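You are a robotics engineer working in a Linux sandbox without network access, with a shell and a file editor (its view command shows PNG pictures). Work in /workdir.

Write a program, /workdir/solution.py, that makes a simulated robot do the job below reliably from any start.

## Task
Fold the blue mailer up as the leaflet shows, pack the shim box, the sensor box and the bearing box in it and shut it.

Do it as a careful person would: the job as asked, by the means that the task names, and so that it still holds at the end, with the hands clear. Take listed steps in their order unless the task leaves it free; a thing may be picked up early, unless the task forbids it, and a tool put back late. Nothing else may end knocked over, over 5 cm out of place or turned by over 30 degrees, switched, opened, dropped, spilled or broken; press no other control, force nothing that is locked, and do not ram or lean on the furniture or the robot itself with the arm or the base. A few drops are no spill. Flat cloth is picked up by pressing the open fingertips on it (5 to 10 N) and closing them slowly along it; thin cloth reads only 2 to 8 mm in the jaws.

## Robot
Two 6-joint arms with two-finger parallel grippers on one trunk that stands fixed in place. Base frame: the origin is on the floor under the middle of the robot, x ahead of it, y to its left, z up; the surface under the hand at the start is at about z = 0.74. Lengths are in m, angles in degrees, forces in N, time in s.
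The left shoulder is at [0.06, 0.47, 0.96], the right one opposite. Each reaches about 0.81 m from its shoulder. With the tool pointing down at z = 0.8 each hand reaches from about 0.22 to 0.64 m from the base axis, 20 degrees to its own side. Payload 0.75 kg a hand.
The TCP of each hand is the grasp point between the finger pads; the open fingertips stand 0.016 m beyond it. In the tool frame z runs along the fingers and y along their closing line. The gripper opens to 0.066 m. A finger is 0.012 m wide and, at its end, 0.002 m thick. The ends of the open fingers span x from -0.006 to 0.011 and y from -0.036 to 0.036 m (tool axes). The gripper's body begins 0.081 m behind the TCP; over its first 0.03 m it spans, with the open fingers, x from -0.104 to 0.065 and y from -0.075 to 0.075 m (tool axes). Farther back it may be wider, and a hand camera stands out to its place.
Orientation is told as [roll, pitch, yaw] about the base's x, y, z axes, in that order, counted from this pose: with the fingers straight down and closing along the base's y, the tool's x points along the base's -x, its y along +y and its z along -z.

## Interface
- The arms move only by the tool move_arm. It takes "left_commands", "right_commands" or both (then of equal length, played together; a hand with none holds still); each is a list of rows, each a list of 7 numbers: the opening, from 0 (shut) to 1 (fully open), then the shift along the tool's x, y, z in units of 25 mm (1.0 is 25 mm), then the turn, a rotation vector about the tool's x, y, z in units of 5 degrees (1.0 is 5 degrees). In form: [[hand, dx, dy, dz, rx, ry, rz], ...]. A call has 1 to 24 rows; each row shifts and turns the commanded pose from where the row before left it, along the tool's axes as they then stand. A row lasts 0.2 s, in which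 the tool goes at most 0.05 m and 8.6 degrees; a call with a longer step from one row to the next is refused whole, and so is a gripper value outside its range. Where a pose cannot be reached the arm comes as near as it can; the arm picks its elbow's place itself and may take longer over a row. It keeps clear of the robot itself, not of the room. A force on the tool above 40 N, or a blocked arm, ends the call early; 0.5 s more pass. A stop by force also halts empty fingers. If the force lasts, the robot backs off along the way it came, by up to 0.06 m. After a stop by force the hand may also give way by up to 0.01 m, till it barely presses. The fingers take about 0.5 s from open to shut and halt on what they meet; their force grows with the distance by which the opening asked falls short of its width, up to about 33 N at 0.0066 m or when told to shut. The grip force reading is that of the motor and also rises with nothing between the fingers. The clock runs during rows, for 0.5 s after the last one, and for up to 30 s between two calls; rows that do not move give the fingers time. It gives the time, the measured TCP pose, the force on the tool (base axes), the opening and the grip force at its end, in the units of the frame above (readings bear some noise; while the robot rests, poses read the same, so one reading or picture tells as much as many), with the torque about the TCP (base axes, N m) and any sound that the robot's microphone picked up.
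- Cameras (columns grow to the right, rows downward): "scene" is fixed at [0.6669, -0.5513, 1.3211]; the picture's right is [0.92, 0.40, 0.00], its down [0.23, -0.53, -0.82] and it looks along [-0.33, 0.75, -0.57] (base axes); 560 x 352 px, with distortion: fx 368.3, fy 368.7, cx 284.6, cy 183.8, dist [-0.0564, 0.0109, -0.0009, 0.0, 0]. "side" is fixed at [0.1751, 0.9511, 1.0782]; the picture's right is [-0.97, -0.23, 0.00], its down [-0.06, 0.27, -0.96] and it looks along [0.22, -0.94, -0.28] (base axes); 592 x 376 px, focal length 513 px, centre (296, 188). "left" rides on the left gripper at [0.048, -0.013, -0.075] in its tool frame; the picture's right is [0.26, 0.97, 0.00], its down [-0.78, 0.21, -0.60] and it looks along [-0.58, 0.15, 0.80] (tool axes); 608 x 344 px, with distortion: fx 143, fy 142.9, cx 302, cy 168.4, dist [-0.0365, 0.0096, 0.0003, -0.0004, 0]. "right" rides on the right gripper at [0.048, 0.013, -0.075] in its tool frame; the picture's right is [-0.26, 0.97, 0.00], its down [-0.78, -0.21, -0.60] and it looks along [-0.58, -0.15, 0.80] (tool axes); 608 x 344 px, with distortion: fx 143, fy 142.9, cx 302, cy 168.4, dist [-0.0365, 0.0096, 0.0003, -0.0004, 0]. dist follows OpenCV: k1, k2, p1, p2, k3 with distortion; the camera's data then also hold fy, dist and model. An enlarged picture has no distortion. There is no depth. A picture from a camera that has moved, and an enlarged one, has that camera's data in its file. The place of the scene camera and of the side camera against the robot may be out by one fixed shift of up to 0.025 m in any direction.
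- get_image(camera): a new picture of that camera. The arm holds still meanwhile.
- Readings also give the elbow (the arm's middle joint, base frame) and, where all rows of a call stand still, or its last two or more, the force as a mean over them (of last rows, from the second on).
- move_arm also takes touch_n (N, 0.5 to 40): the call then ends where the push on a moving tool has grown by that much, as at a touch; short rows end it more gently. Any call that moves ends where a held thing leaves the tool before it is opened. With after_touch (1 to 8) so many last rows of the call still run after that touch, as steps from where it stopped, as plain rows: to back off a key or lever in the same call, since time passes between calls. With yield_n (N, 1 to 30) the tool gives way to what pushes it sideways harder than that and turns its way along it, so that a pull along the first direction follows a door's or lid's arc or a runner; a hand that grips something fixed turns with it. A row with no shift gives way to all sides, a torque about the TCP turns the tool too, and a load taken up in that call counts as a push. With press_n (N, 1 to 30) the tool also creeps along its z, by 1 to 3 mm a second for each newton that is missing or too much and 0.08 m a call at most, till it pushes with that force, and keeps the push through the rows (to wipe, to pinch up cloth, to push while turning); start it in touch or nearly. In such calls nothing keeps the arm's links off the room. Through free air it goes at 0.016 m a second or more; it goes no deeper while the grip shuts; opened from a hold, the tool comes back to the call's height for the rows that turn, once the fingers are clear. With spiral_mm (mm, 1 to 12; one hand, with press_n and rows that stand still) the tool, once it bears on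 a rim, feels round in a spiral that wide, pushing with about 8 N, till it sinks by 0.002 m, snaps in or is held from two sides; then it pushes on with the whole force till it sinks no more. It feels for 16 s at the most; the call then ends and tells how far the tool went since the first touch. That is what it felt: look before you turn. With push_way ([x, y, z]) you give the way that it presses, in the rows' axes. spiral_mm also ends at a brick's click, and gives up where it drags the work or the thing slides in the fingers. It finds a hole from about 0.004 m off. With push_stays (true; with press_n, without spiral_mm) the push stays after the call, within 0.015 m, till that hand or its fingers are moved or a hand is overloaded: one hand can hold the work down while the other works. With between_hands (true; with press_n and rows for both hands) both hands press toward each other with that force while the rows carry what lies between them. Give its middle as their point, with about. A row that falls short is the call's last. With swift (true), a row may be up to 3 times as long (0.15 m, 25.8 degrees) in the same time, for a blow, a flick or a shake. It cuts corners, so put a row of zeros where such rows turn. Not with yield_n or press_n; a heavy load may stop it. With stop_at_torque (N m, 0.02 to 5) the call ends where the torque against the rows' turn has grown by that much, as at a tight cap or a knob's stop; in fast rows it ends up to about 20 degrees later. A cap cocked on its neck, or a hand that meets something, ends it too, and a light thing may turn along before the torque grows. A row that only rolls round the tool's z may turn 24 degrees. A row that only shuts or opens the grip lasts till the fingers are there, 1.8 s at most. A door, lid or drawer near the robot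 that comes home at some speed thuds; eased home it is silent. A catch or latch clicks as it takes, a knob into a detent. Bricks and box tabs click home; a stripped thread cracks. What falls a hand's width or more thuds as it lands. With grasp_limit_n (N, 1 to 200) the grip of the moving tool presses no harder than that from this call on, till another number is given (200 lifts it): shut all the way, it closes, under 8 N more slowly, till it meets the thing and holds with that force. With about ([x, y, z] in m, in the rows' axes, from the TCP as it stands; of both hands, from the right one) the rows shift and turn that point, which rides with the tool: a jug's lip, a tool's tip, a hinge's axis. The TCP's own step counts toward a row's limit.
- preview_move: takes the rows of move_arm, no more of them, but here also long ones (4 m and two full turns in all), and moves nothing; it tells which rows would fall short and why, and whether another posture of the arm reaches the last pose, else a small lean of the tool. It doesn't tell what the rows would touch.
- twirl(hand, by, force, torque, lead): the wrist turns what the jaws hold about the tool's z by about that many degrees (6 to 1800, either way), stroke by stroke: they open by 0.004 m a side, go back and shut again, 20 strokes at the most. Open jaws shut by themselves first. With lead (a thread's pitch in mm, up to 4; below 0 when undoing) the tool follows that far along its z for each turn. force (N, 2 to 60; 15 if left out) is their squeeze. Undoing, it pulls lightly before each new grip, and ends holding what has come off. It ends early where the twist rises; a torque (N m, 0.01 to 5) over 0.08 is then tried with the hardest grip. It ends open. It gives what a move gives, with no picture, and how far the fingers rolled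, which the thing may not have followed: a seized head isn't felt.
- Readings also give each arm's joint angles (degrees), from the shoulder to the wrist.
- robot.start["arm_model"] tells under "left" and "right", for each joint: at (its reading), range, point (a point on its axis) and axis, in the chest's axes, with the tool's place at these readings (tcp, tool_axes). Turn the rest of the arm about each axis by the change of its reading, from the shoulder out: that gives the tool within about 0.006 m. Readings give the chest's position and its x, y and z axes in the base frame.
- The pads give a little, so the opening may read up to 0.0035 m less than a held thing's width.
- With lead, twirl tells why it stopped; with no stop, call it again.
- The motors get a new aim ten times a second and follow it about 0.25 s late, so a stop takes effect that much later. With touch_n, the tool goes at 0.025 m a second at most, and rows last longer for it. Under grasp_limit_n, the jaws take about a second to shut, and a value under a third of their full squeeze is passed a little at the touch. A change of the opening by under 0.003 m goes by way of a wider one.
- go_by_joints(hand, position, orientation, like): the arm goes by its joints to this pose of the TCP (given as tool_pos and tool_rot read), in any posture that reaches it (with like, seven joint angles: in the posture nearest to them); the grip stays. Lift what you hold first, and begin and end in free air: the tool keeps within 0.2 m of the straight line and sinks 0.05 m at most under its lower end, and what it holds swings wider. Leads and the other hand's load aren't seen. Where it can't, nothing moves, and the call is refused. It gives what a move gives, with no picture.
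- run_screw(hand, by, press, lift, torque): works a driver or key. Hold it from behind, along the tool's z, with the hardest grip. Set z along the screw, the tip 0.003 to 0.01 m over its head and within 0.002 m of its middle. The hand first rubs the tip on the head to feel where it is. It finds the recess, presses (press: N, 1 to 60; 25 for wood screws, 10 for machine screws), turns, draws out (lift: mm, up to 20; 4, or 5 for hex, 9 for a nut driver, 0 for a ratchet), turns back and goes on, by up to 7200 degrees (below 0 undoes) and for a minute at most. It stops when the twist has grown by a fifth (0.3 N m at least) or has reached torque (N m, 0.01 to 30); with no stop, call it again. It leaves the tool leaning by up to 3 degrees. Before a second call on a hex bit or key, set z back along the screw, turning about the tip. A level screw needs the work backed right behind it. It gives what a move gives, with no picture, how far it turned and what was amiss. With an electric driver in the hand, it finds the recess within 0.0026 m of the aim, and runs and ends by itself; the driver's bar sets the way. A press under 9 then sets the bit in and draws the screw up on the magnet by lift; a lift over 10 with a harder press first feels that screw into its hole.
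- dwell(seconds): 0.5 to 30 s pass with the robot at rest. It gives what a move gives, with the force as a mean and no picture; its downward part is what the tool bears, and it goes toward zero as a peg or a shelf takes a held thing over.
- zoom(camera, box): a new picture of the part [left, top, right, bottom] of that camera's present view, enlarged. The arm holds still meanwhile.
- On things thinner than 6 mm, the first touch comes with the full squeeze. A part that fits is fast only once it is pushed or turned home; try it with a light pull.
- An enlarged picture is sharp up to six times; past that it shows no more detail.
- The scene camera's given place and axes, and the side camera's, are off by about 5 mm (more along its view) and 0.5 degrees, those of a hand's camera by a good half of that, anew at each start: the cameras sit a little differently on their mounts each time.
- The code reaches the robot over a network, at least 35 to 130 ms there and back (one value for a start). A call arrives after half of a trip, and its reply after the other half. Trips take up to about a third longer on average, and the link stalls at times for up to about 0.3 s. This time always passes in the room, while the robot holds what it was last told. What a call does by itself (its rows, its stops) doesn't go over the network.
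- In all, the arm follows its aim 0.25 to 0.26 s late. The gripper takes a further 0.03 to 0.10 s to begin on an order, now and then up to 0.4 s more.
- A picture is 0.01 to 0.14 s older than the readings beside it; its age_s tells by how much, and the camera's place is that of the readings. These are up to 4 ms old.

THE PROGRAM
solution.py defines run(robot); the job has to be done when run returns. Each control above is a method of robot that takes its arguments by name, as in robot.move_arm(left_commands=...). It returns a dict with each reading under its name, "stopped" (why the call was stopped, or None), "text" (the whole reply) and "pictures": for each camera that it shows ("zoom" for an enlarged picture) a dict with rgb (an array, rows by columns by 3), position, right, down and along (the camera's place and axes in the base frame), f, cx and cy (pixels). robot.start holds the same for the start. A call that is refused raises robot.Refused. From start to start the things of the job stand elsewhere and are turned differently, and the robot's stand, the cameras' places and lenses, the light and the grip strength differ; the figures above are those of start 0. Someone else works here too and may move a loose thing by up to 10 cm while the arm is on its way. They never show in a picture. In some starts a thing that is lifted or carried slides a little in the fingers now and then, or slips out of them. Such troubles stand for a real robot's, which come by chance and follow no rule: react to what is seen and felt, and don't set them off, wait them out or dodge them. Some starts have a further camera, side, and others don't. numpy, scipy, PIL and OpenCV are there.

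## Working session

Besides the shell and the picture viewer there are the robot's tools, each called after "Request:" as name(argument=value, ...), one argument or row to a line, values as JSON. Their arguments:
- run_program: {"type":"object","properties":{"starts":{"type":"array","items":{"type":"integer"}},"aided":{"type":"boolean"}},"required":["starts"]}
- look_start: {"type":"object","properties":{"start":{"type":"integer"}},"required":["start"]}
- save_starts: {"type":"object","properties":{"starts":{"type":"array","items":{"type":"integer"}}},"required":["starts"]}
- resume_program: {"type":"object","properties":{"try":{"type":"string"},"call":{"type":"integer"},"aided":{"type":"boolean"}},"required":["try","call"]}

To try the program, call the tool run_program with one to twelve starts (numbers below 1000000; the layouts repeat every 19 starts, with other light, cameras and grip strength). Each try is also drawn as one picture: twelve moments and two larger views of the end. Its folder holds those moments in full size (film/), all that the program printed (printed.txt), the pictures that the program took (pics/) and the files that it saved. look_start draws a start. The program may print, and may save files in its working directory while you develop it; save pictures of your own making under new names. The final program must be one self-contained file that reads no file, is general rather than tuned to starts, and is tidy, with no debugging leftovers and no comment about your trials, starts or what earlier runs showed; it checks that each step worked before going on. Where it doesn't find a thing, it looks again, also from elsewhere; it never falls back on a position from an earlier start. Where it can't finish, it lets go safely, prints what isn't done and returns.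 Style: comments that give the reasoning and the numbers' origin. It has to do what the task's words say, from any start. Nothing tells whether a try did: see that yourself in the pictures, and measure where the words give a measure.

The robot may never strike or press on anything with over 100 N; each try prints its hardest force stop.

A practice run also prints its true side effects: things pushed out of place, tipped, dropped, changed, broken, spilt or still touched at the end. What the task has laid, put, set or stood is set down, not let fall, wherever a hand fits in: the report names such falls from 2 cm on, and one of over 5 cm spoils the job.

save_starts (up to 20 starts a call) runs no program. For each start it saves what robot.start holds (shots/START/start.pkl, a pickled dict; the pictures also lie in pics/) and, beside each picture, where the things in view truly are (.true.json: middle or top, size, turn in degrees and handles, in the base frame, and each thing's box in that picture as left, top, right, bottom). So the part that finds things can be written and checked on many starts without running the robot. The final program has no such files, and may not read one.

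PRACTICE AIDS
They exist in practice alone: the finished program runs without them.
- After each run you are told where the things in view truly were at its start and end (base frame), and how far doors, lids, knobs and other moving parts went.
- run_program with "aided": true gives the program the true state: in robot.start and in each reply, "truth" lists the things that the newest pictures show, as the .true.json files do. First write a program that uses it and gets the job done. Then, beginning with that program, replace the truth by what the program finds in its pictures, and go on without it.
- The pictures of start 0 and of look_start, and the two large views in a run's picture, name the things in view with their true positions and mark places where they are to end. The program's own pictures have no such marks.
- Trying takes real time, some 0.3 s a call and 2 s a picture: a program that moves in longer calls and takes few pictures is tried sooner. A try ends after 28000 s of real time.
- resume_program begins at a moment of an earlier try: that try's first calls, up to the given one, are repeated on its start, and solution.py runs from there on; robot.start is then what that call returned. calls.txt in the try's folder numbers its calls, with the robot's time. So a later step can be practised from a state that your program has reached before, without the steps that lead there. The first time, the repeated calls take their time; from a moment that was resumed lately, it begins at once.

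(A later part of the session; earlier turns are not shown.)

View /workdir/runs/076_start20/film.png

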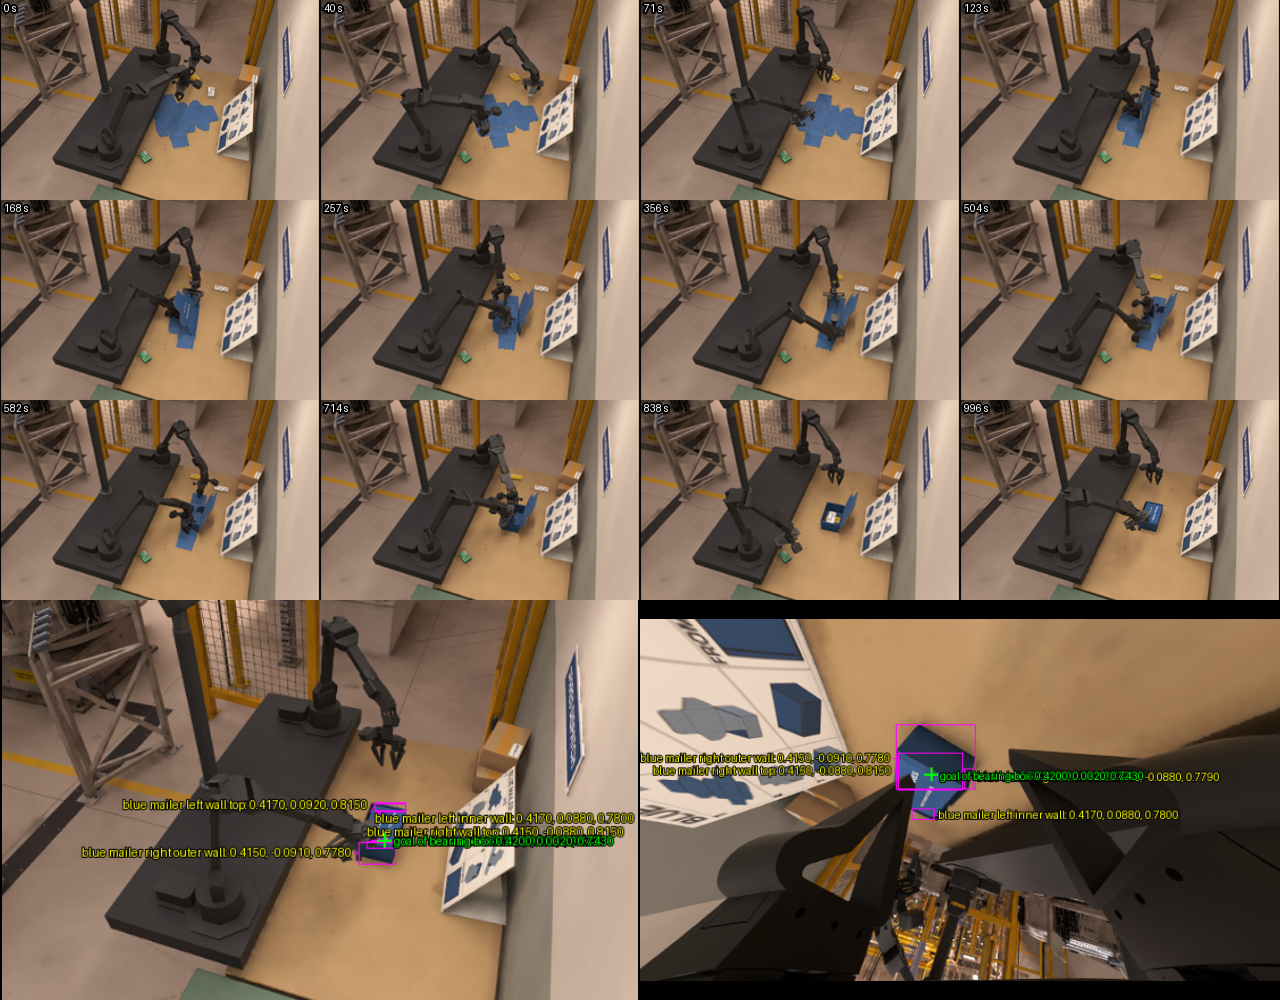

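```bash
cd /workdir && cat src/f_walls.py src/g_ears.py
```

```text
# ---------------------------------------------------------------- front and back wall

SET = 0.58      # a crease that is held bent for 12 s keeps this share of the angle
FIRST, WORK = on_table(345, 0, 0), on_table(408, 3, 0)


def lean_on(rig, h, steps, newtons=0.0, speed=30):
    """Lead a fingertip through steps of (pose, gap, normal) against a springy flap. The arm is softer
    than the crease, so the push along the normal is raised by what the last step fell short."""
    arm = rig[h]
    for T, gap, normal in steps:
        arm.part = arm.part * (1, 0, 1) + np.sign(arm.part) * Y * gap / 2
        rig.move({h: [(T, gap, newtons * normal)]}, speed, 20, free=False)
        short = normal @ (at(arm.aim, arm.part) - at(arm.T, arm.part))
        newtons = float(np.clip(newtons + 0.7 * short / arm.give(normal), 0, 12))
    return newtons


def along(table, x):
    """The table's other columns, interpolated at x in its first."""
    table = np.array(table, float)
    return [np.interp(x, table[:, 0], column) for column in table.T[1:]]


# The left hand as a fork, one finger behind the wall's left end and the ear between the fingers:
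# wall angle, then the tool's direction, tilt, roll and opening that keep it off the table and the lid.
FORK = {"back wall": [(0, -90, 60, 0, 66), (12, -90, 65, 5, 66), (25, -95, 72, 20, 66), (40, -100, 75, 35, 66),
                      (60, -100, 76, 55, 66), (80, -96, 74, 75, 66), (98, -95, 71, 92, 66), (112, -95, 67, 92, 66),
                      (134, -95, 65, 93, 66), (144, -99, 59, 100, 66), (160, -95, 52, 102, 66)],
        "front wall": [(0, -90, 60, 0, 66), (12, -90, 64, -5, 66), (25, -85, 68, -20, 66), (40, -80, 70, -35, 66),
                       (60, -80, 67, -55, 66), (80, -84, 63, -75, 66), (98, -85, 61, -90, 66), (112, -85, 59, -90, 56),
                       (126, -82, 56, -90, 46), (140, -80, 52, -90, 36), (160, -80, 46, -90, 30)]}


def fork(mailer, wall, angle, y=82, z=0, r=57):
    """Pose, opening and push direction of the fork with its fingertip r up the wall's outer face."""
    toward, tilt, roll, gap = along(FORK[wall], angle)
    frame = mailer.frame(wall, {wall: angle})
    point = at(frame, (np.sign(PANELS[wall][1][0]) * (56.5 + r), y, z))
    # Past upright the push turns downward, so that the table's friction alone can hold the mailer.
    way = mailer.frame(wall, {wall: np.interp(angle, (0, 80, 104, 130, 160), (0, 80, 136, 168, 173))})[:3, 2]
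    return placed(mailer.tool("left", toward, tilt, toward + 90, roll), point, tip(1, gap)), gap, way


def hold_floor(rig, mailer, h, spot, lean, newtons=16):
    T = placed(mailer.tool(h, *lean), at(mailer.T, (*spot, CARD + 1.5)))
    rig.travel({h: (pose(p=40 * Z) @ T, 0)})
    rig.hold({h: T}, newtons)


def fork_under(rig, mailer, wall, spot, lean):
    """Slide a finger under the raised left ear and on under the flat wall."""
    arm, end = rig["left"], np.sign(PANELS[wall][1][0])
    arm.part = tip(1, FULL_GAP)

    def to(y, tilt, z):
        return placed(mailer.tool("left", -90, tilt, 0), at(mailer.T, (104 * end, y, z)), arm.part)
    rig.move({"left": [to(155, 30, 25), to(152, 58, 10), to(150, 58, 4.2)]}, 80)
    rig.settle("left")
    hold_floor(rig, mailer, "right", spot, lean, 14)
    # The fingertip rises as soon as it is under the ear: pushed along the table, it would dig in.
    rig.move({"left": [to(139, 58, 4.5), fork(mailer, wall, 0, 125, 6.5, 52)[0],
                       (fork(mailer, wall, 0, 88, 7, 52)[0], FULL_GAP, -1.5 * mailer.T[:3, 1])]}, 30, free=False)


def fork_in(rig, mailer, wall):
    angle = mailer.angles[wall] - 7
    rig["left"].part = tip(1, FULL_GAP)
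    out, gap, _ = fork(mailer, wall, angle, y=175)
    rig.travel({"left": (pose(p=50 * Z) @ out, gap)})
    rig.move({"left": [out, fork(mailer, wall, angle)[0]]}, 80)


def fork_out(rig, mailer, wall, held):
    """Let the wall spring back from where it was held, and draw the fork out sideways."""
    mailer.angles[wall] = SET * held
    T, gap, way = fork(mailer, wall, (held + 2 * SET * held) / 3)
    rig.move({"left": [(T, gap, way), (*fork(mailer, wall, SET * held)[:2], NO_PUSH)]}, 40, 20, free=False)
    out = fork(mailer, wall, SET * held - 7, y=175)[0]
    rig.move({"left": [fork(mailer, wall, SET * held - 7)[0], out, pose(p=70 * Z) @ out]}, 100)
    rig["left"].part = tip()


def drag(rig, mailer, h, shift):
    """The hand that holds the floor down slides the mailer along."""
    arm = rig[h]
    arm.from_here()
    start = arm.aim
    rig.move({h: [(pose(p=0.1 * shift) @ start, 0, 6 * unit(shift) - 12 * Z), pose(p=shift) @ start]}, 35, free=False)
    mailer.T = pose(p=(at(arm.T, tip()) - at(start, tip())) * (1, 1, 0)) @ mailer.T


def raise_wall(rig, mailer, wall):
    """Lift the wall's left ear, get a finger under it and keep the wall upright till it has taken a set."""
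    end = np.sign(PANELS[wall][1][0])
    spot, lean = {1: ((5, -10), (5, 30, -85)), -1: ((15, -40), (-45, 24, -178))}[end]
    rig.travel({"left": (placed(mailer.tool("left", -90, 10, 0), at(mailer.T, (92 * end, 170, 130))), FULL_GAP),
                "right": (placed(mailer.tool("right", *lean), at(mailer.T, (-20, -150, 140))), 0)})
    for _ in range(4):
        glance(rig, mailer, ["left"], 3)
        if lift_edge(rig, "left", mailer.T @ pose(rot(90 * Z), (92 * end, 142.5, 0)), 52.5, None, 24, 5, 5.5):
            break
        rig.move({"left": [pose(p=70 * Z) @ rig["left"].aim]})
    else:
        raise GiveUp("the ear of the %s would not lift" % wall)
    trace(rig, "lifted")
    fork_under(rig, mailer, wall, spot, lean)
    lean_on(rig, "left", [fork(mailer, wall, a) for a in (12, 25, 40, 52, 64, 76, 82)])
    rig.wait(8)
    trace(rig, "up")
    fork_out(rig, mailer, wall, 84)
    drag(rig, mailer, "right", WORK[:3, 3] - mailer.T[:3, 3])
    rig.let_up("right", by=10)
    rig.move({"right": [pose(p=mailer.T[:3, :3] @ way) @ rig["right"].aim for way in ((-5, -10, 40), (-15, -110, 100))]})


def overbend(rig, mailer, wall, angle):
    """Bend a raised wall far over the floor, so that it springs back to upright."""
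    arm, helper, end = rig["left"], rig["right"], np.sign(PANELS[wall][1][0])
    spot, lean = {1: ((-38, -15), (0, 47, -90)), -1: ((26, -81), (-90, 50, -88))}[end]
    if end < 0:
        # The helper's rail has to pass under the lid's wing.
        R = mailer.tool("right", *lean)
        rig.travel({"right": (placed(R, at(mailer.T, (-10, -150, 70))), 0)})
        rig.move({"right": [placed(R, at(mailer.T, (15, -125, 16)))]})
        rig.hold({"right": placed(R, at(mailer.T, (*spot, CARD + 1.5)))}, 22)
    else:
        hold_floor(rig, mailer, "right", spot, lean, 19)
    grip, y, r = helper.T, 82, 62
    fork_in(rig, mailer, wall)
    lean_on(rig, "left", [fork(mailer, wall, a, r=r) for a in
                          np.r_[np.arange(mailer.angles[wall] + 8, 94, 12), 100]])

    def press(a, newtons):
        T, gap, way = fork(mailer, wall, a, y, r=r)
        arm.part = tip(1, gap)
        return T, gap, newtons * way

    def felt():
        """The wall's angle from the fingertip's place; the finger meets the front wall 5 mm ahead of its tip."""
        x, _, z = at(inv(mailer.T @ pose(p=(56.5 * end, 0, CARD / 2))) @ arm.T, arm.part)
        return np.degrees(np.arctan2(z, x * end) + (2 if end > 0 else -6) / np.hypot(x, z))
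    newtons = 6.0
    for a in (110, 122, 134, 143) + (angle,) * 8:
        rig.move({"left": [press(a - 2, newtons)]}, 15, 10, free=False)
        rig.wait(1.5 if a < angle else 2.5)
        mailer.T, grip = pose(p=(at(helper.T, tip()) - at(grip, tip())) * (1, 1, 0)) @ mailer.T, helper.T
        trace(rig, "F%.1f felt %.0f" % (newtons, felt()))
        newtons = float(np.clip(newtons + 0.6 * (a - felt()) + 2.5 * (a < angle), 5, 28))
    held = felt()
    rig.move({"left": [press(135, 6), press(122, 3)]}, 45, 30, free=False)
    fork_out(rig, mailer, wall, held)
    if end > 0:
        mailer.angles["lid"] = -12      # it has been bent back over the helper
    rig.let_up("right", by=10)
    rig.move({"right": [pose(p=mailer.T[:3, :3] @ way) @ helper.aim
                        for way in {1: [(-10, -30, 40), (-25, -120, 90)], -1: [(-10, -50, 5), (-40, -80, 70)]}[end]]})


# ---------------------------------------------------------------- the ears

def enter_floor(rig, mailer, h, x, y, tilt, newtons=22):
    """Come in between the raised walls and hold the floor down, y toward the hand's own side."""
    R = mailer.tool(h, 0, tilt, -180)
    T = placed(R, at(mailer.T, (x, y * SIDE[h], CARD + 1.5)))
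    rig.travel({h: (placed(R, at(mailer.T, (-15, y * SIDE[h], 120))), 0)})
    rig.move({h: [pose(p=mailer.T[:3, :3] @ (-4, 0, 40)) @ T]})
    rig.hold({h: T}, newtons)


def leave_floor(rig, mailer, h):
    rig.let_up(h, by=10)
    y = at(inv(mailer.T) @ rig[h].aim, tip())[1]
    rig.move({h: [placed(mailer.tool(h, 0, 14, -180), at(mailer.T, (-22, y, 120)))]})


def overfold(rig, mailer, h, flap, R, station, reach, swept={}, pinched={}):
    """Fold an ear or a wing, at station along its crease and reach out from it. The open hand comes from
    the side, and its inner finger sweeps the flap round; then the jaws pinch the flap against its
    parent panel, so that it springs back to a little past square. swept and pinched tell how the
    other creases stand meanwhile."""
    arm, s, out = rig[h], SIDE[h], SIDE[h] * mailer.T[:3, 1]
    parent, (_, crease), _, _ = PANELS[flap]
    inward = mailer.frame(parent)[:3, 2]
    inner = np.sign(R[:, 1] @ inward)

    def step(angle, pinch, radius=reach - 7):
        frame = mailer.frame(flap, {flap: angle, **(pinched if pinch else swept)})
        gap = radius * sind(angle) + 5 if pinch else FULL_GAP
        push = angle / 40 * (-sind(angle) * out if pinch else frame[:3, 2])
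        return placed(R, at(frame, (station, crease + s * radius, -1)), tip(inner, gap)), gap, push
    start = placed(R, at(mailer.frame(flap), (station, crease + s * reach, -17)), tip(inner, FULL_GAP))
    rig.travel({h: (pose(p=60 * out + 60 * Z) @ start, FULL_GAP)})
    rig.move({h: [pose(p=30 * out) @ start, start]}, 100)
    arm.part = tip(inner, FULL_GAP)
    rig.move({h: [step(a, False, reach - min(a / 10, 7)) for a in (0, 25, 50, 75, 100)
                  if a > mailer.angles[flap] - 13]}, 35, free=False)
    trace(rig, "swept")
    arm.part = tip()
    rig.move({h: [step(a, True) for a in (118, 140, 160, 175)]}, 25, free=False, least=0.6, squeeze=200)
    rig.wait(7)
    trace(rig, "held gap %.0f" % arm.gap)
    rig.move({h: [step(a, True)[:2] + (NO_PUSH,) for a in (150, 125, 105, 90)]}, 40, free=False, least=0.4)
    mailer.angles[flap] = 100
    away = pose(p=75 * out) @ arm.aim
    rig.move({h: [away, pose(p=40 * out + 40 * Z) @ away]}, 120)


def fold_ear(rig, mailer, h, wall):
    """The pinch also puts the wall upright."""
    end = np.sign(PANELS[wall][1][0])
    R = mailer.tool(h, -88, 66, 2, 88) if end > 0 else mailer.tool(h, -88, 52, 2, -88)
    overfold(rig, mailer, h, "%s %s ear" % (h, wall.split()[0]), R, 96.5 * end, 43, {wall: 86}, {wall: 91})


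def fold_ears(rig, mailer, h):
    """The other hand holds the floor; for the front ear its finger leans back as a stop for the wall."""
    other = OTHER[h]
    enter_floor(rig, mailer, other, -4, 28, 19)
    for end in ("front", "back"):
        if mailer.angles["%s %s ear" % (h, end)] <= 75:
            fold_ear(rig, mailer, h, end + " wall")
            rig.travel({h: (beside(mailer, h), FULL_GAP)})
    leave_floor(rig, mailer, other)
```

```bash
cd /workdir && cat src/d_rig.py | sed -n 1,260p
```

```text
# ---------------------------------------------------------------- the arms

# Fitted to where the joints come to rest: each stops short of its command by FRICTION, against
# its last movement, and hangs off it by SAG per metre of the lever that the hand's weight has on it;
# the friction too grows with that lever. STIFFNESS (N m per radian) is the slope of the force
# reading against each joint's lag.
FRICTION = vec(0.14, 0.1, 0.3, 0.21, 0.23, 0.23)
FRICTION_GROWTH = vec(0, 1.5, 0.63, 0, 0, 0)
SAG = vec(0, 2.04, 1.1, 6.1, 1.0, 0)
WEIGHT_AT = vec(0, 0, -142)
STIFFNESS = vec(65, 280, 280, 20, 100, 10)
FULL_GAP = 66.0
ROW = 0.2
NO_PUSH = np.zeros(3)


class Arm:
    """One arm: what it was told, what it reads and where it truly is."""

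    def __init__(self, h, reading):
        self.h = h
        self.error = np.zeros(12)       # joint offsets, shift of the arm's foot, shift of the tool
        self.mount = mount(h)
        self.bias = np.zeros(6)
        self.part = tip()               # the point of the tool that pushes
        self.update(reading)
        self.restart()
        # At the start the arm hangs about 6 mm under a command that points straight down.
        self.command = pose(DOWN, self.read[:3, 3] + (1, 0, 6))

    def update(self, reading):
        roll, pitch, yaw = reading[self.h + "_tool_rot"]
        self.read = pose(rot(yaw * Z) @ rot(pitch * Y) @ rot(roll * X) @ DOWN,
                         1000 * np.array(reading[self.h + "_tool_pos"]))
        self.q = inverse(self.h, self.read)
        self.gap = 1000 * reading[self.h + "_finger_gap"]
        self.force = np.array(reading[self.h + "_wrist_force"])

    def restart(self):
        """After a stop, the robot's command is the one that keeps the arm where it is."""
        self.aim, self.aim_gap = self.T, min(self.gap, FULL_GAP)
        self.q_aim, self.drag, self.push = self.q, np.zeros(6), NO_PUSH
        self.command = forward(self.h, self.q + self.lead(self.q))

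    def true(self, q, error=None):
        e = self.error if error is None else error
        return pose(p=e[6:9]) @ forward(self.h, q + e[:6]) @ pose(p=e[9:])

    def joints(self, T):
        """The readings at which the tool truly has the pose T."""
        e = self.error
        return inverse(self.h, pose(p=-e[6:9]) @ T @ pose(p=-e[9:])) - e[:6]

    @property
    def T(self):
        return self.true(self.q)

    def levers(self, q, point):
        """How far this point of the tool goes for each joint, in metres per radian."""
        here = at(forward(self.h, q), point)
        return np.array([at(forward(self.h, q + 0.01 * e), point) - here for e in np.eye(6)]) / np.radians(10)

    def give(self, way):
        """How far the pushing part gives way to a force along this direction, in mm per newton."""
        return 1000 * ((self.levers(self.q, self.part) @ way) ** 2 / STIFFNESS).sum()

    def lead(self, q):
        """How far the joints' commands must lie from q to hold the arm there with its push."""
        lever = self.levers(q, WEIGHT_AT)[:, 2]
        return self.bias + SAG * lever + (FRICTION + FRICTION_GROWTH * np.abs(lever)) * self.drag \
            + np.degrees(self.levers(q, self.part) @ self.push / STIFFNESS)

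    def learn(self, joints=True, share=0.45):
        """In free air, what is left between aim and reading is partly an error of the lead."""
        self.bias = np.clip(self.bias + joints * share * np.clip(self.q_aim - self.q, -0.8, 0.8), -1.5, 1.5)

    def from_here(self):
        """Plan on from where the tool is, not from where it was meant to be."""
        self.aim, self.q_aim = self.T, self.q

    def row(self, T, gap, push):
        """The row of move_arm that aims the tool at T, leading each joint by its friction."""
        q = self.joints(T)
        if (q < LIMITS[:, 0]).any() or (q > LIMITS[:, 1]).any() or q[2] < 12:
            raise GiveUp("the %s hand cannot reach %s" % (self.h, np.round(T[:3, 3])))
        self.drag, self.push = np.clip(self.drag + (q - self.q_aim) / 0.1, -1, 1), push
        step = apart(self.command, forward(self.h, q + self.lead(q)))
        step /= max(1, np.linalg.norm(step[:3]) / 49, np.linalg.norm(step[3:]) / 8.5)
        self.command = self.command @ nudge(step)
        self.aim, self.q_aim, self.aim_gap = T, q, gap
        return [float(np.clip(gap / FULL_GAP, 0, 1))] + (step / vec(25, 25, 25, 5, 5, 5)).tolist()


class Rig:
    """Both arms and the cameras, in the true base frame."""

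    def __init__(self, robot):
        self.robot = robot
        self.arms = {h: Arm(h, robot.start) for h in SIDE}
        self.scene_fix = np.eye(4)
        self.heard = ""

    def __getitem__(self, h):
        return self.arms[h]

    def take(self, reading):
        for arm in self.arms.values():
            arm.update(reading)
        self.heard += reading["text"]
        return reading

    def plan(self, ways, speed, spin, least):
        """Each hand's pose, gap and push, row by row."""
        rows, starts = [], [(self[h].aim, self[h].aim_gap, self[h].push) for h in ways]
        for legs in zip(*ways.values()):
            ends = [(leg if isinstance(leg, tuple) else (leg,)) for leg in legs]
            ends = [end + start[len(end):] for start, end in zip(starts, ends)]
            steps = [apart(start[0], end[0]) for start, end in zip(starts, ends)]
            seconds = max(max(np.linalg.norm(s[:3]) / speed, np.linalg.norm(s[3:]) / spin, least) for s in steps)
            count = int(np.ceil(seconds / ROW - 1e-6))
            rows += [{h: (blend(A, B, t), gap_a + t * (gap_b - gap_a), push_a + t * (push_b - push_a))
                      for h, (A, gap_a, push_a), (B, gap_b, push_b) in zip(ways, starts, ends)}
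                     for t in np.arange(1, count + 1) / count]
            starts = ends
        return rows

    def move(self, ways, speed=120.0, spin=35.0, free=True, least=0.2, squeeze=None):
        """Lead the hands through their waypoints together. ways maps a hand to a list of poses,
        (pose, gap) or (pose, gap, push); lists are of equal length. Speeds are per second, and a leg
        lasts least seconds or more. free tells that the hands touch nothing firmer than a flap."""
        plan, before, spare = self.plan(ways, speed, spin, least), {h: self[h].q for h in ways}, int(not free)
        while plan:
            order = {h + "_commands": [self[h].row(*aims[h]) for aims in plan[:24]] for h in plan[0]}
            if squeeze:
                order["grasp_limit_n"] = squeeze
            reading = self.take(self.robot.move_arm(**order))
            why = reading["stopped"] or ("out of reach" if "out of reach" in reading["text"] else "")
            if not why:
                plan = plan[24:]
                continue
            stay = {h: (arm.aim, arm.aim_gap, arm.push) for h, arm in self.arms.items()}
            for arm in self.arms.values():
                arm.restart()
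            # Card that gives way between the jaws reads as a lost grip, and the joints' friction can lift a
            # firm push to the force limit for a moment. A stop ends every push, so both hands ease back
            # in and go on; the caller checks its own grip. A second stop by force is an obstacle.
            spare -= "left the tool" not in why
            row = re.search(r"row (\d+)", why)
            if spare < 0 or not row:
                raise GiveUp("a move was stopped: " + why.split(";")[0])
            rest = [{**stay, **aims} for aims in plan[int(row[1]) - 1:]]
            plan = self.plan({h: [aim] for h, aim in rest[0].items()}, 40, 20, 0.4) + rest[1:]
        for h in ways:
            if free and not self[h].push.any():
                self[h].learn((self[h].q - before[h]) * self[h].drag > 0.3)
                self[h].q_aim = self[h].q

    def travel(self, goals, speed=220.0):
        """Through free air to these (pose, gap), joint by joint: a straight path may pass a straight wrist."""
        ways = {}
        for h, (T, gap) in goals.items():
            arm = self[h]
            ways[h] = [(arm.true(q), gap) for q in np.linspace(arm.joints(arm.aim), arm.joints(T), 7)[1:-1]] + [(T, gap)]
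        self.move(ways, speed, 40)

    def wait(self, seconds):
        self.take(self.robot.dwell(seconds=float(seconds)))

    def settle(self, *hands, within=0.8):
        """In free air: correct what friction has left between the tools and their aims."""
        biases = {h: self[h].bias for h in hands}
        for _ in range(3):
            off = [h for h in hands if np.linalg.norm(apart(self[h].T, self[h].aim)[:3]) > within]
            if off:
                self.move({h: [self[h].aim] for h in off}, free=False)
            for h in off:
                self[h].learn()
                self[h].q_aim = self[h].q
        for h in hands:
            self[h].bias = biases[h]

    def hold(self, poses, newtons=8.0):
        """Come down from just above these poses until the fingertips rest on the card, and keep it down.
        The push is given to the joints as torques: a command straight down would drag the card along."""
        self.move({h: [pose(p=7 * Z) @ T] for h, T in poses.items()}, 60)
        self.move({h: [pose(p=-2.5 * Z) @ T] for h, T in poses.items()}, 20, free=False)
        for h in poses:
            self[h].from_here()
            self[h].drag = np.zeros(6)
        self.move({h: [(self[h].aim, self[h].aim_gap, -newtons * Z)] for h in poses}, free=False, least=0.6)

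    def let_up(self, *hands, by=25.0):
        """End a hold and rise straight up."""
        for h in hands:
            self[h].from_here()
            self[h].push = np.zeros(3)
        self.move({h: [self[h].aim, pose(p=by * Z) @ self[h].aim] for h in hands}, 80, free=False)

    def look(self, camera, box=None):
        """A picture, with the camera's pose as well as it is known."""
        if box is None:
            view = View(self.robot.get_image(camera=camera)["pictures"][camera])
        else:
            view = View(self.robot.zoom(camera=camera, box=[int(b) for b in box])["pictures"]["zoom"])
        if camera in SIDE:
            view.T = self[camera].T @ self[camera].mount
        elif camera == "scene":
            view.T = self.scene_fix @ view.T
        return view


def parked(h):
    """Beside the work, high enough to pass over anything on the table."""
    return placed(tilted(0, 0, -40 * SIDE[h]), (310, 340 * SIDE[h], 960))


def calibrate(rig, blank):
    """Each hand looks at the flat blank from several poses. One fit then gives the blank's pose and
    the errors of both arms, so that the fingertips are known against the card to about 1 mm."""
    sights = []
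    for h, s in SIDE.items():
        arm, views, qs = rig[h], [], []
        # x and y of the fingertips from the blank's middle, their height, and the tool's lean and yaw
        for x, y, z, toward, tilt, yaw in (
                (40, 150, 110, -60, 5, -30), (50, 60, 120, -10, 30, 20), (130, 60, 110, -60, 25, -30),
                (60, -20, 90, -90, 40, -80), (30, 60, 100, -150, 25, -130), (50, 170, 90, -120, 10, -170)):
            point = blank[:3, 3] + (x, s * y, z)
            point[0], point[1] = max(point[0], 320), s * max(s * point[1], y - 40)
            rig.move({h: [placed(tilted(s * toward, tilt, s * yaw), point)]}, 200, 40)
            views.append(rig.look(h))
            qs.append(arm.q)
        rig.move({h: [parked(h)]}, 200, 40)
        arm.mount = find_mount(h, views, arm.gap)
        for view, q in zip(views, qs):
            view.T = arm.true(q) @ arm.mount
            fit = fit_blank(view, inv(spot_blank(view, blank)[0]) @ view.T)
            if fit:
                # 0.5 mm and 0.1 degrees of play in the joints come on top of the picture's own error
                spread = np.linalg.inv(fit[1]) + np.diag(np.repeat([0.5, 0.1], 3) ** 2)
                sights.append((h, q, fit[0], np.linalg.cholesky(np.linalg.inv(spread)).T))
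        if sum(sight[0] == h for sight in sights) < 4:
            raise GiveUp("the %s hand's camera cannot make out the blank" % h)
    spread = np.r_[np.tile([1, 1, 1, 2, 2, 5, 2, 2, 2, 0.7, 0.7, 0.7], 2), 30, 30, 5]

    def errors(x):
        place = blank @ pose(rot(x[26] * Z), (x[24], x[25], 0))
        return np.concatenate([x / spread] + [
            weight @ apart(seen, inv(place) @ rig[h].true(q, x[:12] if h == "left" else x[12:24]) @ rig[h].mount)
            for h, q, seen, weight in sights])
    x = least_squares(errors, least_squares(errors, np.zeros(27)).x, loss="soft_l1", f_scale=1.5).x
    rig["left"].error, rig["right"].error = x[:12], x[12:24]
    for arm in rig.arms.values():
        arm.aim = arm.true(arm.q_aim)
    return blank @ pose(rot(x[26] * Z), (x[24], x[25], 0))
```

```bash
cd /workdir && for k in 19 25 26 29 23 20 22 27 30 31; do echo "=== $k"; awk '/STAGE the front wall upright \(0/{p=1;next} /STAGE|seen/{p=0} p' runs/076_start$k/out.txt | grep felt | awk 'NR>=2 && NR!=7 && NR!=9 && NR!=11' | sed -E 's/#[0-9]+ t[0-9]+ //; s/ lid=-?[0-9]+//' | cut -c1-140; done | head -100
```

```text
=== 19
  F12.8 felt 122 l[-29 87 44] e[-3 -7 12] r[26 -83 4] e[2 5 3] M(417,-2,1 y5 t0) F=125 B=83
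  F15.5 felt 133 l[-24 87 36] e[1 -7 13] r[26 -83 4] e[2 5 3] M(417,-1,0 y4 t0) F=136 B=83
  F18.8 felt 141 l[-21 86 30] e[3 -7 12] r[26 -83 4] e[2 5 3] M(418,-1,0 y4 t0) F=145 B=82
  F22.7 felt 145 l[-18 86 27] e[4 -6 7] r[26 -83 4] e[2 6 3] M(418,-1,0 y4 t0) F=148 B=82
  F26.1 felt 146 l[-19 86 27] e[3 -6 8] r[26 -83 4] e[1 7 3] M(420,-2,0 y3 t0) F=149 B=82
  F28.0 felt 147 l[-19 86 27] e[2 -7 8] r[26 -83 4] e[0 9 3] M(422,-3,0 y2 t0) F=149 B=82
  F28.0 felt 146 l[-19 86 29] e[1 -8 6] r[26 -83 5] e[0 9 3] M(423,-4,0 y2 t0) F=147 B=82
  F28.0 felt 145 l[-22 86 30] e[1 -7 4] r[26 -83 5] e[-2 10 3] M(426,-5,0 y2 t0) F=144 B=82
=== 25
  F13.9 felt 119 l[-30 88 43] e[0 -7 13] r[26 -83 5] e[2 3 2] M(419,0,1 y2 t0) F=125 B=81
  F18.0 felt 131 l[-28 89 32] e[6 -9 17] r[26 -83 5] e[2 3 2] M(420,1,0 y2 t0) F=138 B=81
  F22.2 felt 139 l[-26 87 27] e[9 -7 15] r[26 -83 4] e[2 3 2] M(421,1,0 y1 t0) F=145 B=81
  F27.1 felt 144 l[-25 87 25] e[9 -6 9] r[26 -83 4] e[0 5 2] M(425,-1,0 y0 t0) F=147 B=81
  F28.0 felt 145 l[-25 86 25] e[9 -7 10] r[26 -83 4] e[0 5 2] M(425,-1,0 y0 t0) F=148 B=81
  F28.0 felt 142 l[-28 86 28] e[10 -7 7] r[25 -83 5] e[-2 7 1] M(429,-2,0 y-1 t0) F=143 B=81
  F28.0 felt 141 l[-28 86 28] e[10 -8 6] r[25 -83 5] e[-3 8 1] M(430,-3,0 y-1 t0) F=142 B=81
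  F28.0 felt 142 l[-29 87 28] e[9 -8 7] r[25 -83 5] e[-4 8 1] M(430,-3,0 y-1 t0) F=142 B=81
=== 26
  F12.6 felt 120 l[-32 87 44] e[-1 -8 12] r[26 -82 4] e[1 3 2] M(419,0,1 y-2 t0) F=125 B=80
  F16.5 felt 132 l[-26 87 36] e[2 -8 13] r[26 -82 4] e[1 3 2] M(420,0,0 y-3 t0) F=138 B=80
  F20.0 felt 139 l[-23 87 30] e[5 -8 11] r[26 -82 4] e[1 3 3] M(421,0,0 y-3 t0) F=146 B=80
  F24.7 felt 142 l[-24 86 30] e[6 -6 5] r[26 -82 5] e[0 5 2] M(424,-1,0 y-4 t0) F=147 B=80
  F28.0 felt 141 l[-24 86 31] e[7 -8 4] r[26 -82 5] e[-1 5 2] M(424,-1,0 y-4 t0) F=145 B=80
  F28.0 felt 141 l[-24 86 31] e[7 -8 4] r[26 -82 5] e[-1 5 2] M(425,-1,0 y-4 t0) F=145 B=80
  F28.0 felt 141 l[-24 86 31] e[7 -8 4] r[26 -82 5] e[-1 5 2] M(425,-1,0 y-4 t0) F=145 B=80
  F28.0 felt 141 l[-24 86 31] e[7 -8 4] r[26 -82 5] e[-2 5 2] M(425,-2,0 y-4 t0) F=145 B=80
=== 29
  F11.1 felt 120 l[-50 81 42] e[0 -9 14] r[27 -82 5] e[1 5 3] M(430,-3,0 y-5 t0) F=101 B=80
  F14.5 felt 134 l[-53 81 27] e[9 -9 21] r[27 -82 5] e[0 5 3] M(433,-3,0 y-7 t0) F=101 B=80
  F17.2 felt 149 l[-55 80 16] e[14 -9 26] r[27 -82 5] e[0 5 3] M(435,-3,0 y-8 t0) F=101 B=80
  F16.4 felt 156 l[-56 78 11] e[18 -6 24] r[27 -83 5] e[0 5 3] M(436,-3,0 y-8 t0) F=102 B=80
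  F13.3 felt 157 l[-56 78 11] e[18 -6 24] r[27 -83 5] e[-1 6 3] M(437,-3,0 y-9 t0) F=102 B=80
  F6.6 felt 155 l[-56 75 13] e[16 -5 22] r[27 -83 6] e[-2 7 3] M(439,-4,0 y-9 t0) F=101 B=79
  F5.0 felt 154 l[-56 74 14] e[15 -4 21] r[27 -82 6] e[-3 7 3] M(440,-5,0 y-10 t0) F=101 B=79
  F5.0 felt 151 l[-55 71 16] e[14 -1 18] r[27 -83 5] e[-3 7 3] M(441,-5,0 y-10 t0) F=98 B=78
=== 23
  F10.1 felt 118 l[-40 82 49] e[-3 -6 7] r[29 -82 7] e[1 5 3] M(424,0,1 y-3 t0) F=111 B=82
  F14.7 felt 134 l[-39 85 30] e[5 -9 18] r[29 -82 7] e[1 5 3] M(426,0,0 y-4 t0) F=123 B=82
  F17.2 felt 146 l[-38 85 23] e[6 -9 19] r[29 -82 6] e[1 5 3] M(428,1,0 y-5 t0) F=134 B=82
  F17.9 felt 151 l[-35 84 20] e[7 -8 14] r[29 -82 6] e[1 5 3] M(429,0,0 y-6 t0) F=141 B=82
  F17.9 felt 152 l[-35 84 20] e[7 -9 15] r[29 -82 6] e[0 5 3] M(429,0,0 y-6 t0) F=141 B=82
  F17.1 felt 152 l[-35 84 20] e[6 -8 15] r[29 -82 6] e[0 6 3] M(430,0,0 y-6 t0) F=141 B=82
  F16.0 felt 152 l[-35 84 20] e[5 -9 15] r[28 -82 6] e[0 6 3] M(430,0,0 y-6 t0) F=141 B=82
  F14.4 felt 152 l[-35 83 20] e[5 -9 14] r[28 -82 6] e[0 6 3] M(431,0,0 y-7 t0) F=141 B=82
=== 20
  F13.1 felt 119 l[-35 86 44] e[-1 -7 12] r[29 -83 6] e[2 7 3] M(421,-3,2 y3 t1) F=121 B=82
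  F17.5 felt 133 l[-34 87 29] e[7 -8 19] r[29 -83 6] e[2 7 3] M(422,-2,0 y2 t0) F=134 B=82
  F20.4 felt 140 l[-32 85 26] e[10 -7 16] r[29 -83 6] e[2 7 3] M(423,-2,0 y2 t0) F=140 B=82
  F24.9 felt 145 l[-29 85 23] e[12 -6 12] r[29 -83 6] e[2 7 3] M(423,-3,0 y1 t0) F=147 B=82
  F28.0 felt 146 l[-29 85 22] e[12 -6 13] r[29 -83 6] e[2 8 3] M(423,-3,0 y1 t0) F=148 B=82
  F28.0 felt 146 l[-29 85 22] e[11 -6 12] r[29 -83 6] e[1 8 3] M(424,-3,0 y1 t0) F=148 B=82
  F28.0 felt 147 l[-29 85 22] e[11 -6 13] r[29 -83 6] e[1 8 3] M(424,-3,0 y1 t0) F=148 B=82
  F28.0 felt 147 l[-29 85 22] e[11 -6 13] r[29 -83 6] e[1 8 3] M(424,-4,0 y1 t0) F=148 B=82
=== 22
  F12.3 felt 118 l[-33 86 46] e[0 -5 10] r[27 -82 5] e[2 5 3] M(424,-6,2 y1 t1) F=121 B=81
  F17.5 felt 132 l[-30 89 32] e[5 -8 16] r[27 -82 5] e[2 5 3] M(425,-6,0 y0 t0) F=135 B=81
  F21.2 felt 139 l[-26 87 28] e[8 -7 13] r[27 -82 5] e[2 5 3] M(426,-6,0 y0 t0) F=145 B=81
  F26.1 felt 145 l[-25 85 24] e[10 -4 10] r[27 -82 5] e[1 6 3] M(427,-6,0 y-1 t0) F=148 B=81
  F28.0 felt 145 l[-25 85 24] e[10 -5 10] r[27 -82 5] e[1 6 3] M(427,-6,0 y-1 t0) F=148 B=81
  F28.0 felt 145 l[-25 85 24] e[9 -5 10] r[27 -82 5] e[1 6 3] M(427,-6,0 y-1 t0) F=148 B=81
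  F28.0 felt 146 l[-25 85 24] e[9 -5 11] r[27 -82 5] e[1 6 3] M(427,-7,0 y-1 t0) F=148 B=81
  F28.0 felt 146 l[-26 85 24] e[9 -5 11] r[27 -82 5] e[1 6 3] M(428,-7,0 y-1 t0) F=148 B=81
=== 27
  F13.3 felt 120 l[-31 87 42] e[-1 -7 14] r[30 -82 7] e[2 5 3] M(420,-1,0 y1 t0) F=125 B=81
  F16.7 felt 134 l[-23 87 35] e[0 -8 14] r[30 -82 7] e[2 5 3] M(421,-1,0 y0 t0) F=139 B=81
  F19.1 felt 142 l[-21 87 30] e[2 -8 12] r[30 -82 7] e[2 5 3] M(422,-1,0 y0 t0) F=146 B=81
  F22.5 felt 145 l[-18 86 28] e[5 -7 7] r[30 -82 7] e[1 6 3] M(422,-1,0 y0 t0) F=148 B=81
  F26.2 felt 146 l[-19 86 27] e[2 -7 7] r[30 -82 7] e[1 7 3] M(425,-2,0 y-1 t0) F=149 B=80
  F28.0 felt 148 l[-19 87 27] e[1 -9 7] r[30 -81 7] e[-1 8 3] M(427,-3,0 y-2 t0) F=149 B=80
  F28.0 felt 148 l[-19 86 27] e[1 -9 7] r[30 -81 7] e[-1 8 3] M(428,-3,0 y-2 t0) F=149 B=80
  F28.0 felt 148 l[-19 86 27] e[1 -9 7] r[30 -81 7] e[-2 8 3] M(428,-3,0 y-2 t0) F=149 B=80
=== 30
  F13.0 felt 119 l[-30 87 46] e[-1 -6 9] r[25 -82 5] e[2 3 2] M(422,-3,1 y3 t0) F=123 B=81
  F17.5 felt 132 l[-25 86 35] e[3 -6 14] r[25 -82 5] e[2 3 2] M(423,-3,0 y2 t0) F=138 B=81
  F21.3 felt 140 l[-23 85 29] e[6 -5 13] r[25 -82 5] e[2 4 2] M(423,-3,0 y2 t0) F=145 B=81
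  F25.7 felt 144 l[-19 85 27] e[7 -5 8] r[26 -82 5] e[2 4 2] M(424,-3,0 y1 t0) F=148 B=81
  F28.0 felt 144 l[-19 85 27] e[7 -5 8] r[26 -82 5] e[2 4 2] M(424,-3,0 y1 t0) F=148 B=81
  F28.0 felt 145 l[-19 85 27] e[6 -6 8] r[26 -82 5] e[2 5 2] M(424,-4,0 y1 t0) F=148 B=81
  F28.0 felt 145 l[-19 85 27] e[6 -6 8] r[26 -82 5] e[2 5 2] M(424,-4,0 y1 t0) F=148 B=81
  F28.0 felt 146 l[-19 85 27] e[5 -6 8] r[26 -82 5] e[2 5 3] M(425,-4,0 y1 t0) F=149 B=81
=== 31
  F12.2 felt 125 l[-33 87 43] e[-6 -9 13] r[26 -82 7] e[2 4 2] M(424,-1,1 y2 t0) F=122 B=81
  F12.8 felt 136 l[-31 86 33] e[0 -9 15] r[26 -82 7] e[2 4 2] M(425,-1,0 y1 t0) F=131 B=81
  F14.1 felt 144 l[-28 86 28] e[1 -9 13] r[26 -82 6] e[2 5 3] M(427,-1,0 y1 t0) F=140 B=81
  F16.2 felt 149 l[-25 86 25] e[2 -8 10] r[26 -83 6] e[2 6 3] M(427,-1,0 y0 t0) F=147 B=81
  F17.2 felt 150 l[-25 86 24] e[2 -9 10] r[26 -83 6] e[1 6 3] M(428,-1,0 y0 t0) F=147 B=81
  F18.5 felt 150 l[-25 86 24] e[2 -9 11] r[26 -82 6] e[1 7 3] M(428,-2,0 y0 t0) F=148 B=81
  F19.3 felt 151 l[-25 86 24] e[1 -10 11] r[26 -83 6] e[1 7 3] M(428,-2,0 y0 t0) F=148 B=81
  F19.4 felt 151 l[-25 86 24] e[1 -10 11] r[26 -82 6] e[1 7 3] M(429,-2,0 y0 t0) F=148 B=81
```

```bash
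cd /workdir && cat dev/tr.py; python3 dev/tr.py runs/076_start19 240 256 lr | cut -c1-200; python3 dev/tr.py runs/076_start26 232 248 lr | cut -c1-200
```

```text
# tr.py run first last [hands] [finger] : tips in the true mailer frame, error, force, truth per call
from model import *
import re; from lib import PANELS
src=open('/workdir/dev/harness.py').read(); exec(src[src.index('SHORT='):src.index('def snap')]); exec(src[src.index('PIV='):src.index('def cheat')])
d=sys.argv[1] if sys.argv[1]!='-' else sorted(glob.glob('/workdir/runs/*'))[-1]
L=pickle.load(open(d+'/log.pkl','rb')); hands=[h for h in SIDE if len(sys.argv)<5 or h[0] in sys.argv[4]]
fin=int(sys.argv[5]) if len(sys.argv)>5 else 0
class O: pass
for e in L:
    if not int(sys.argv[2])<=e['n']<=int(sys.argv[3]) or 'clock' not in e['r']: continue
    r=O(); r.robot=O(); r.robot.last=e['r']; s='%d t%.1f'%(e['n'],e['r']['clock'])
    try: M=e.get('fix',np.eye(4))@true_place(r)
    except Exception: M=on_table(0,0,0)
    for h in hands:
        a=Arm.__new__(Arm); a.__dict__.update(e['arms'][h]); a.update(e['r']); part=tip(fin*SIDE[h],a.gap)
        p=at(inv(M)@a.T,part); s+=' %s%s e%s F%s g%.0f'%(h[0],p,at(inv(M)@a.aim,part)-p,np.round(a.force@M[:3,:3]).astype(int),a.gap)
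    print(re.sub(r'\s+',' ',s).replace('[ ','['),truth(r))Traceback (most recent call last):
  File "/workdir/dev/tr.py", line 4, in <module>
    src=open('/workdir/dev/harness.py').read(); exec(src[src.index('SHORT='):src.index('def snap')]); exec(src[src.index('PIV='):src.index('def cheat')])
                                                                             ~~~~~~~~~^^^^^^^^^^^^
ValueError: substring not found
Traceback (most recent call last):
  File "/workdir/dev/tr.py", line 4, in <module>
    src=open('/workdir/dev/harness.py').read(); exec(src[src.index('SHORT='):src.index('def snap')]); exec(src[src.index('PIV='):src.index('def cheat')])
                                                                             ~~~~~~~~~^^^^^^^^^^^^
ValueError: substring not found
```

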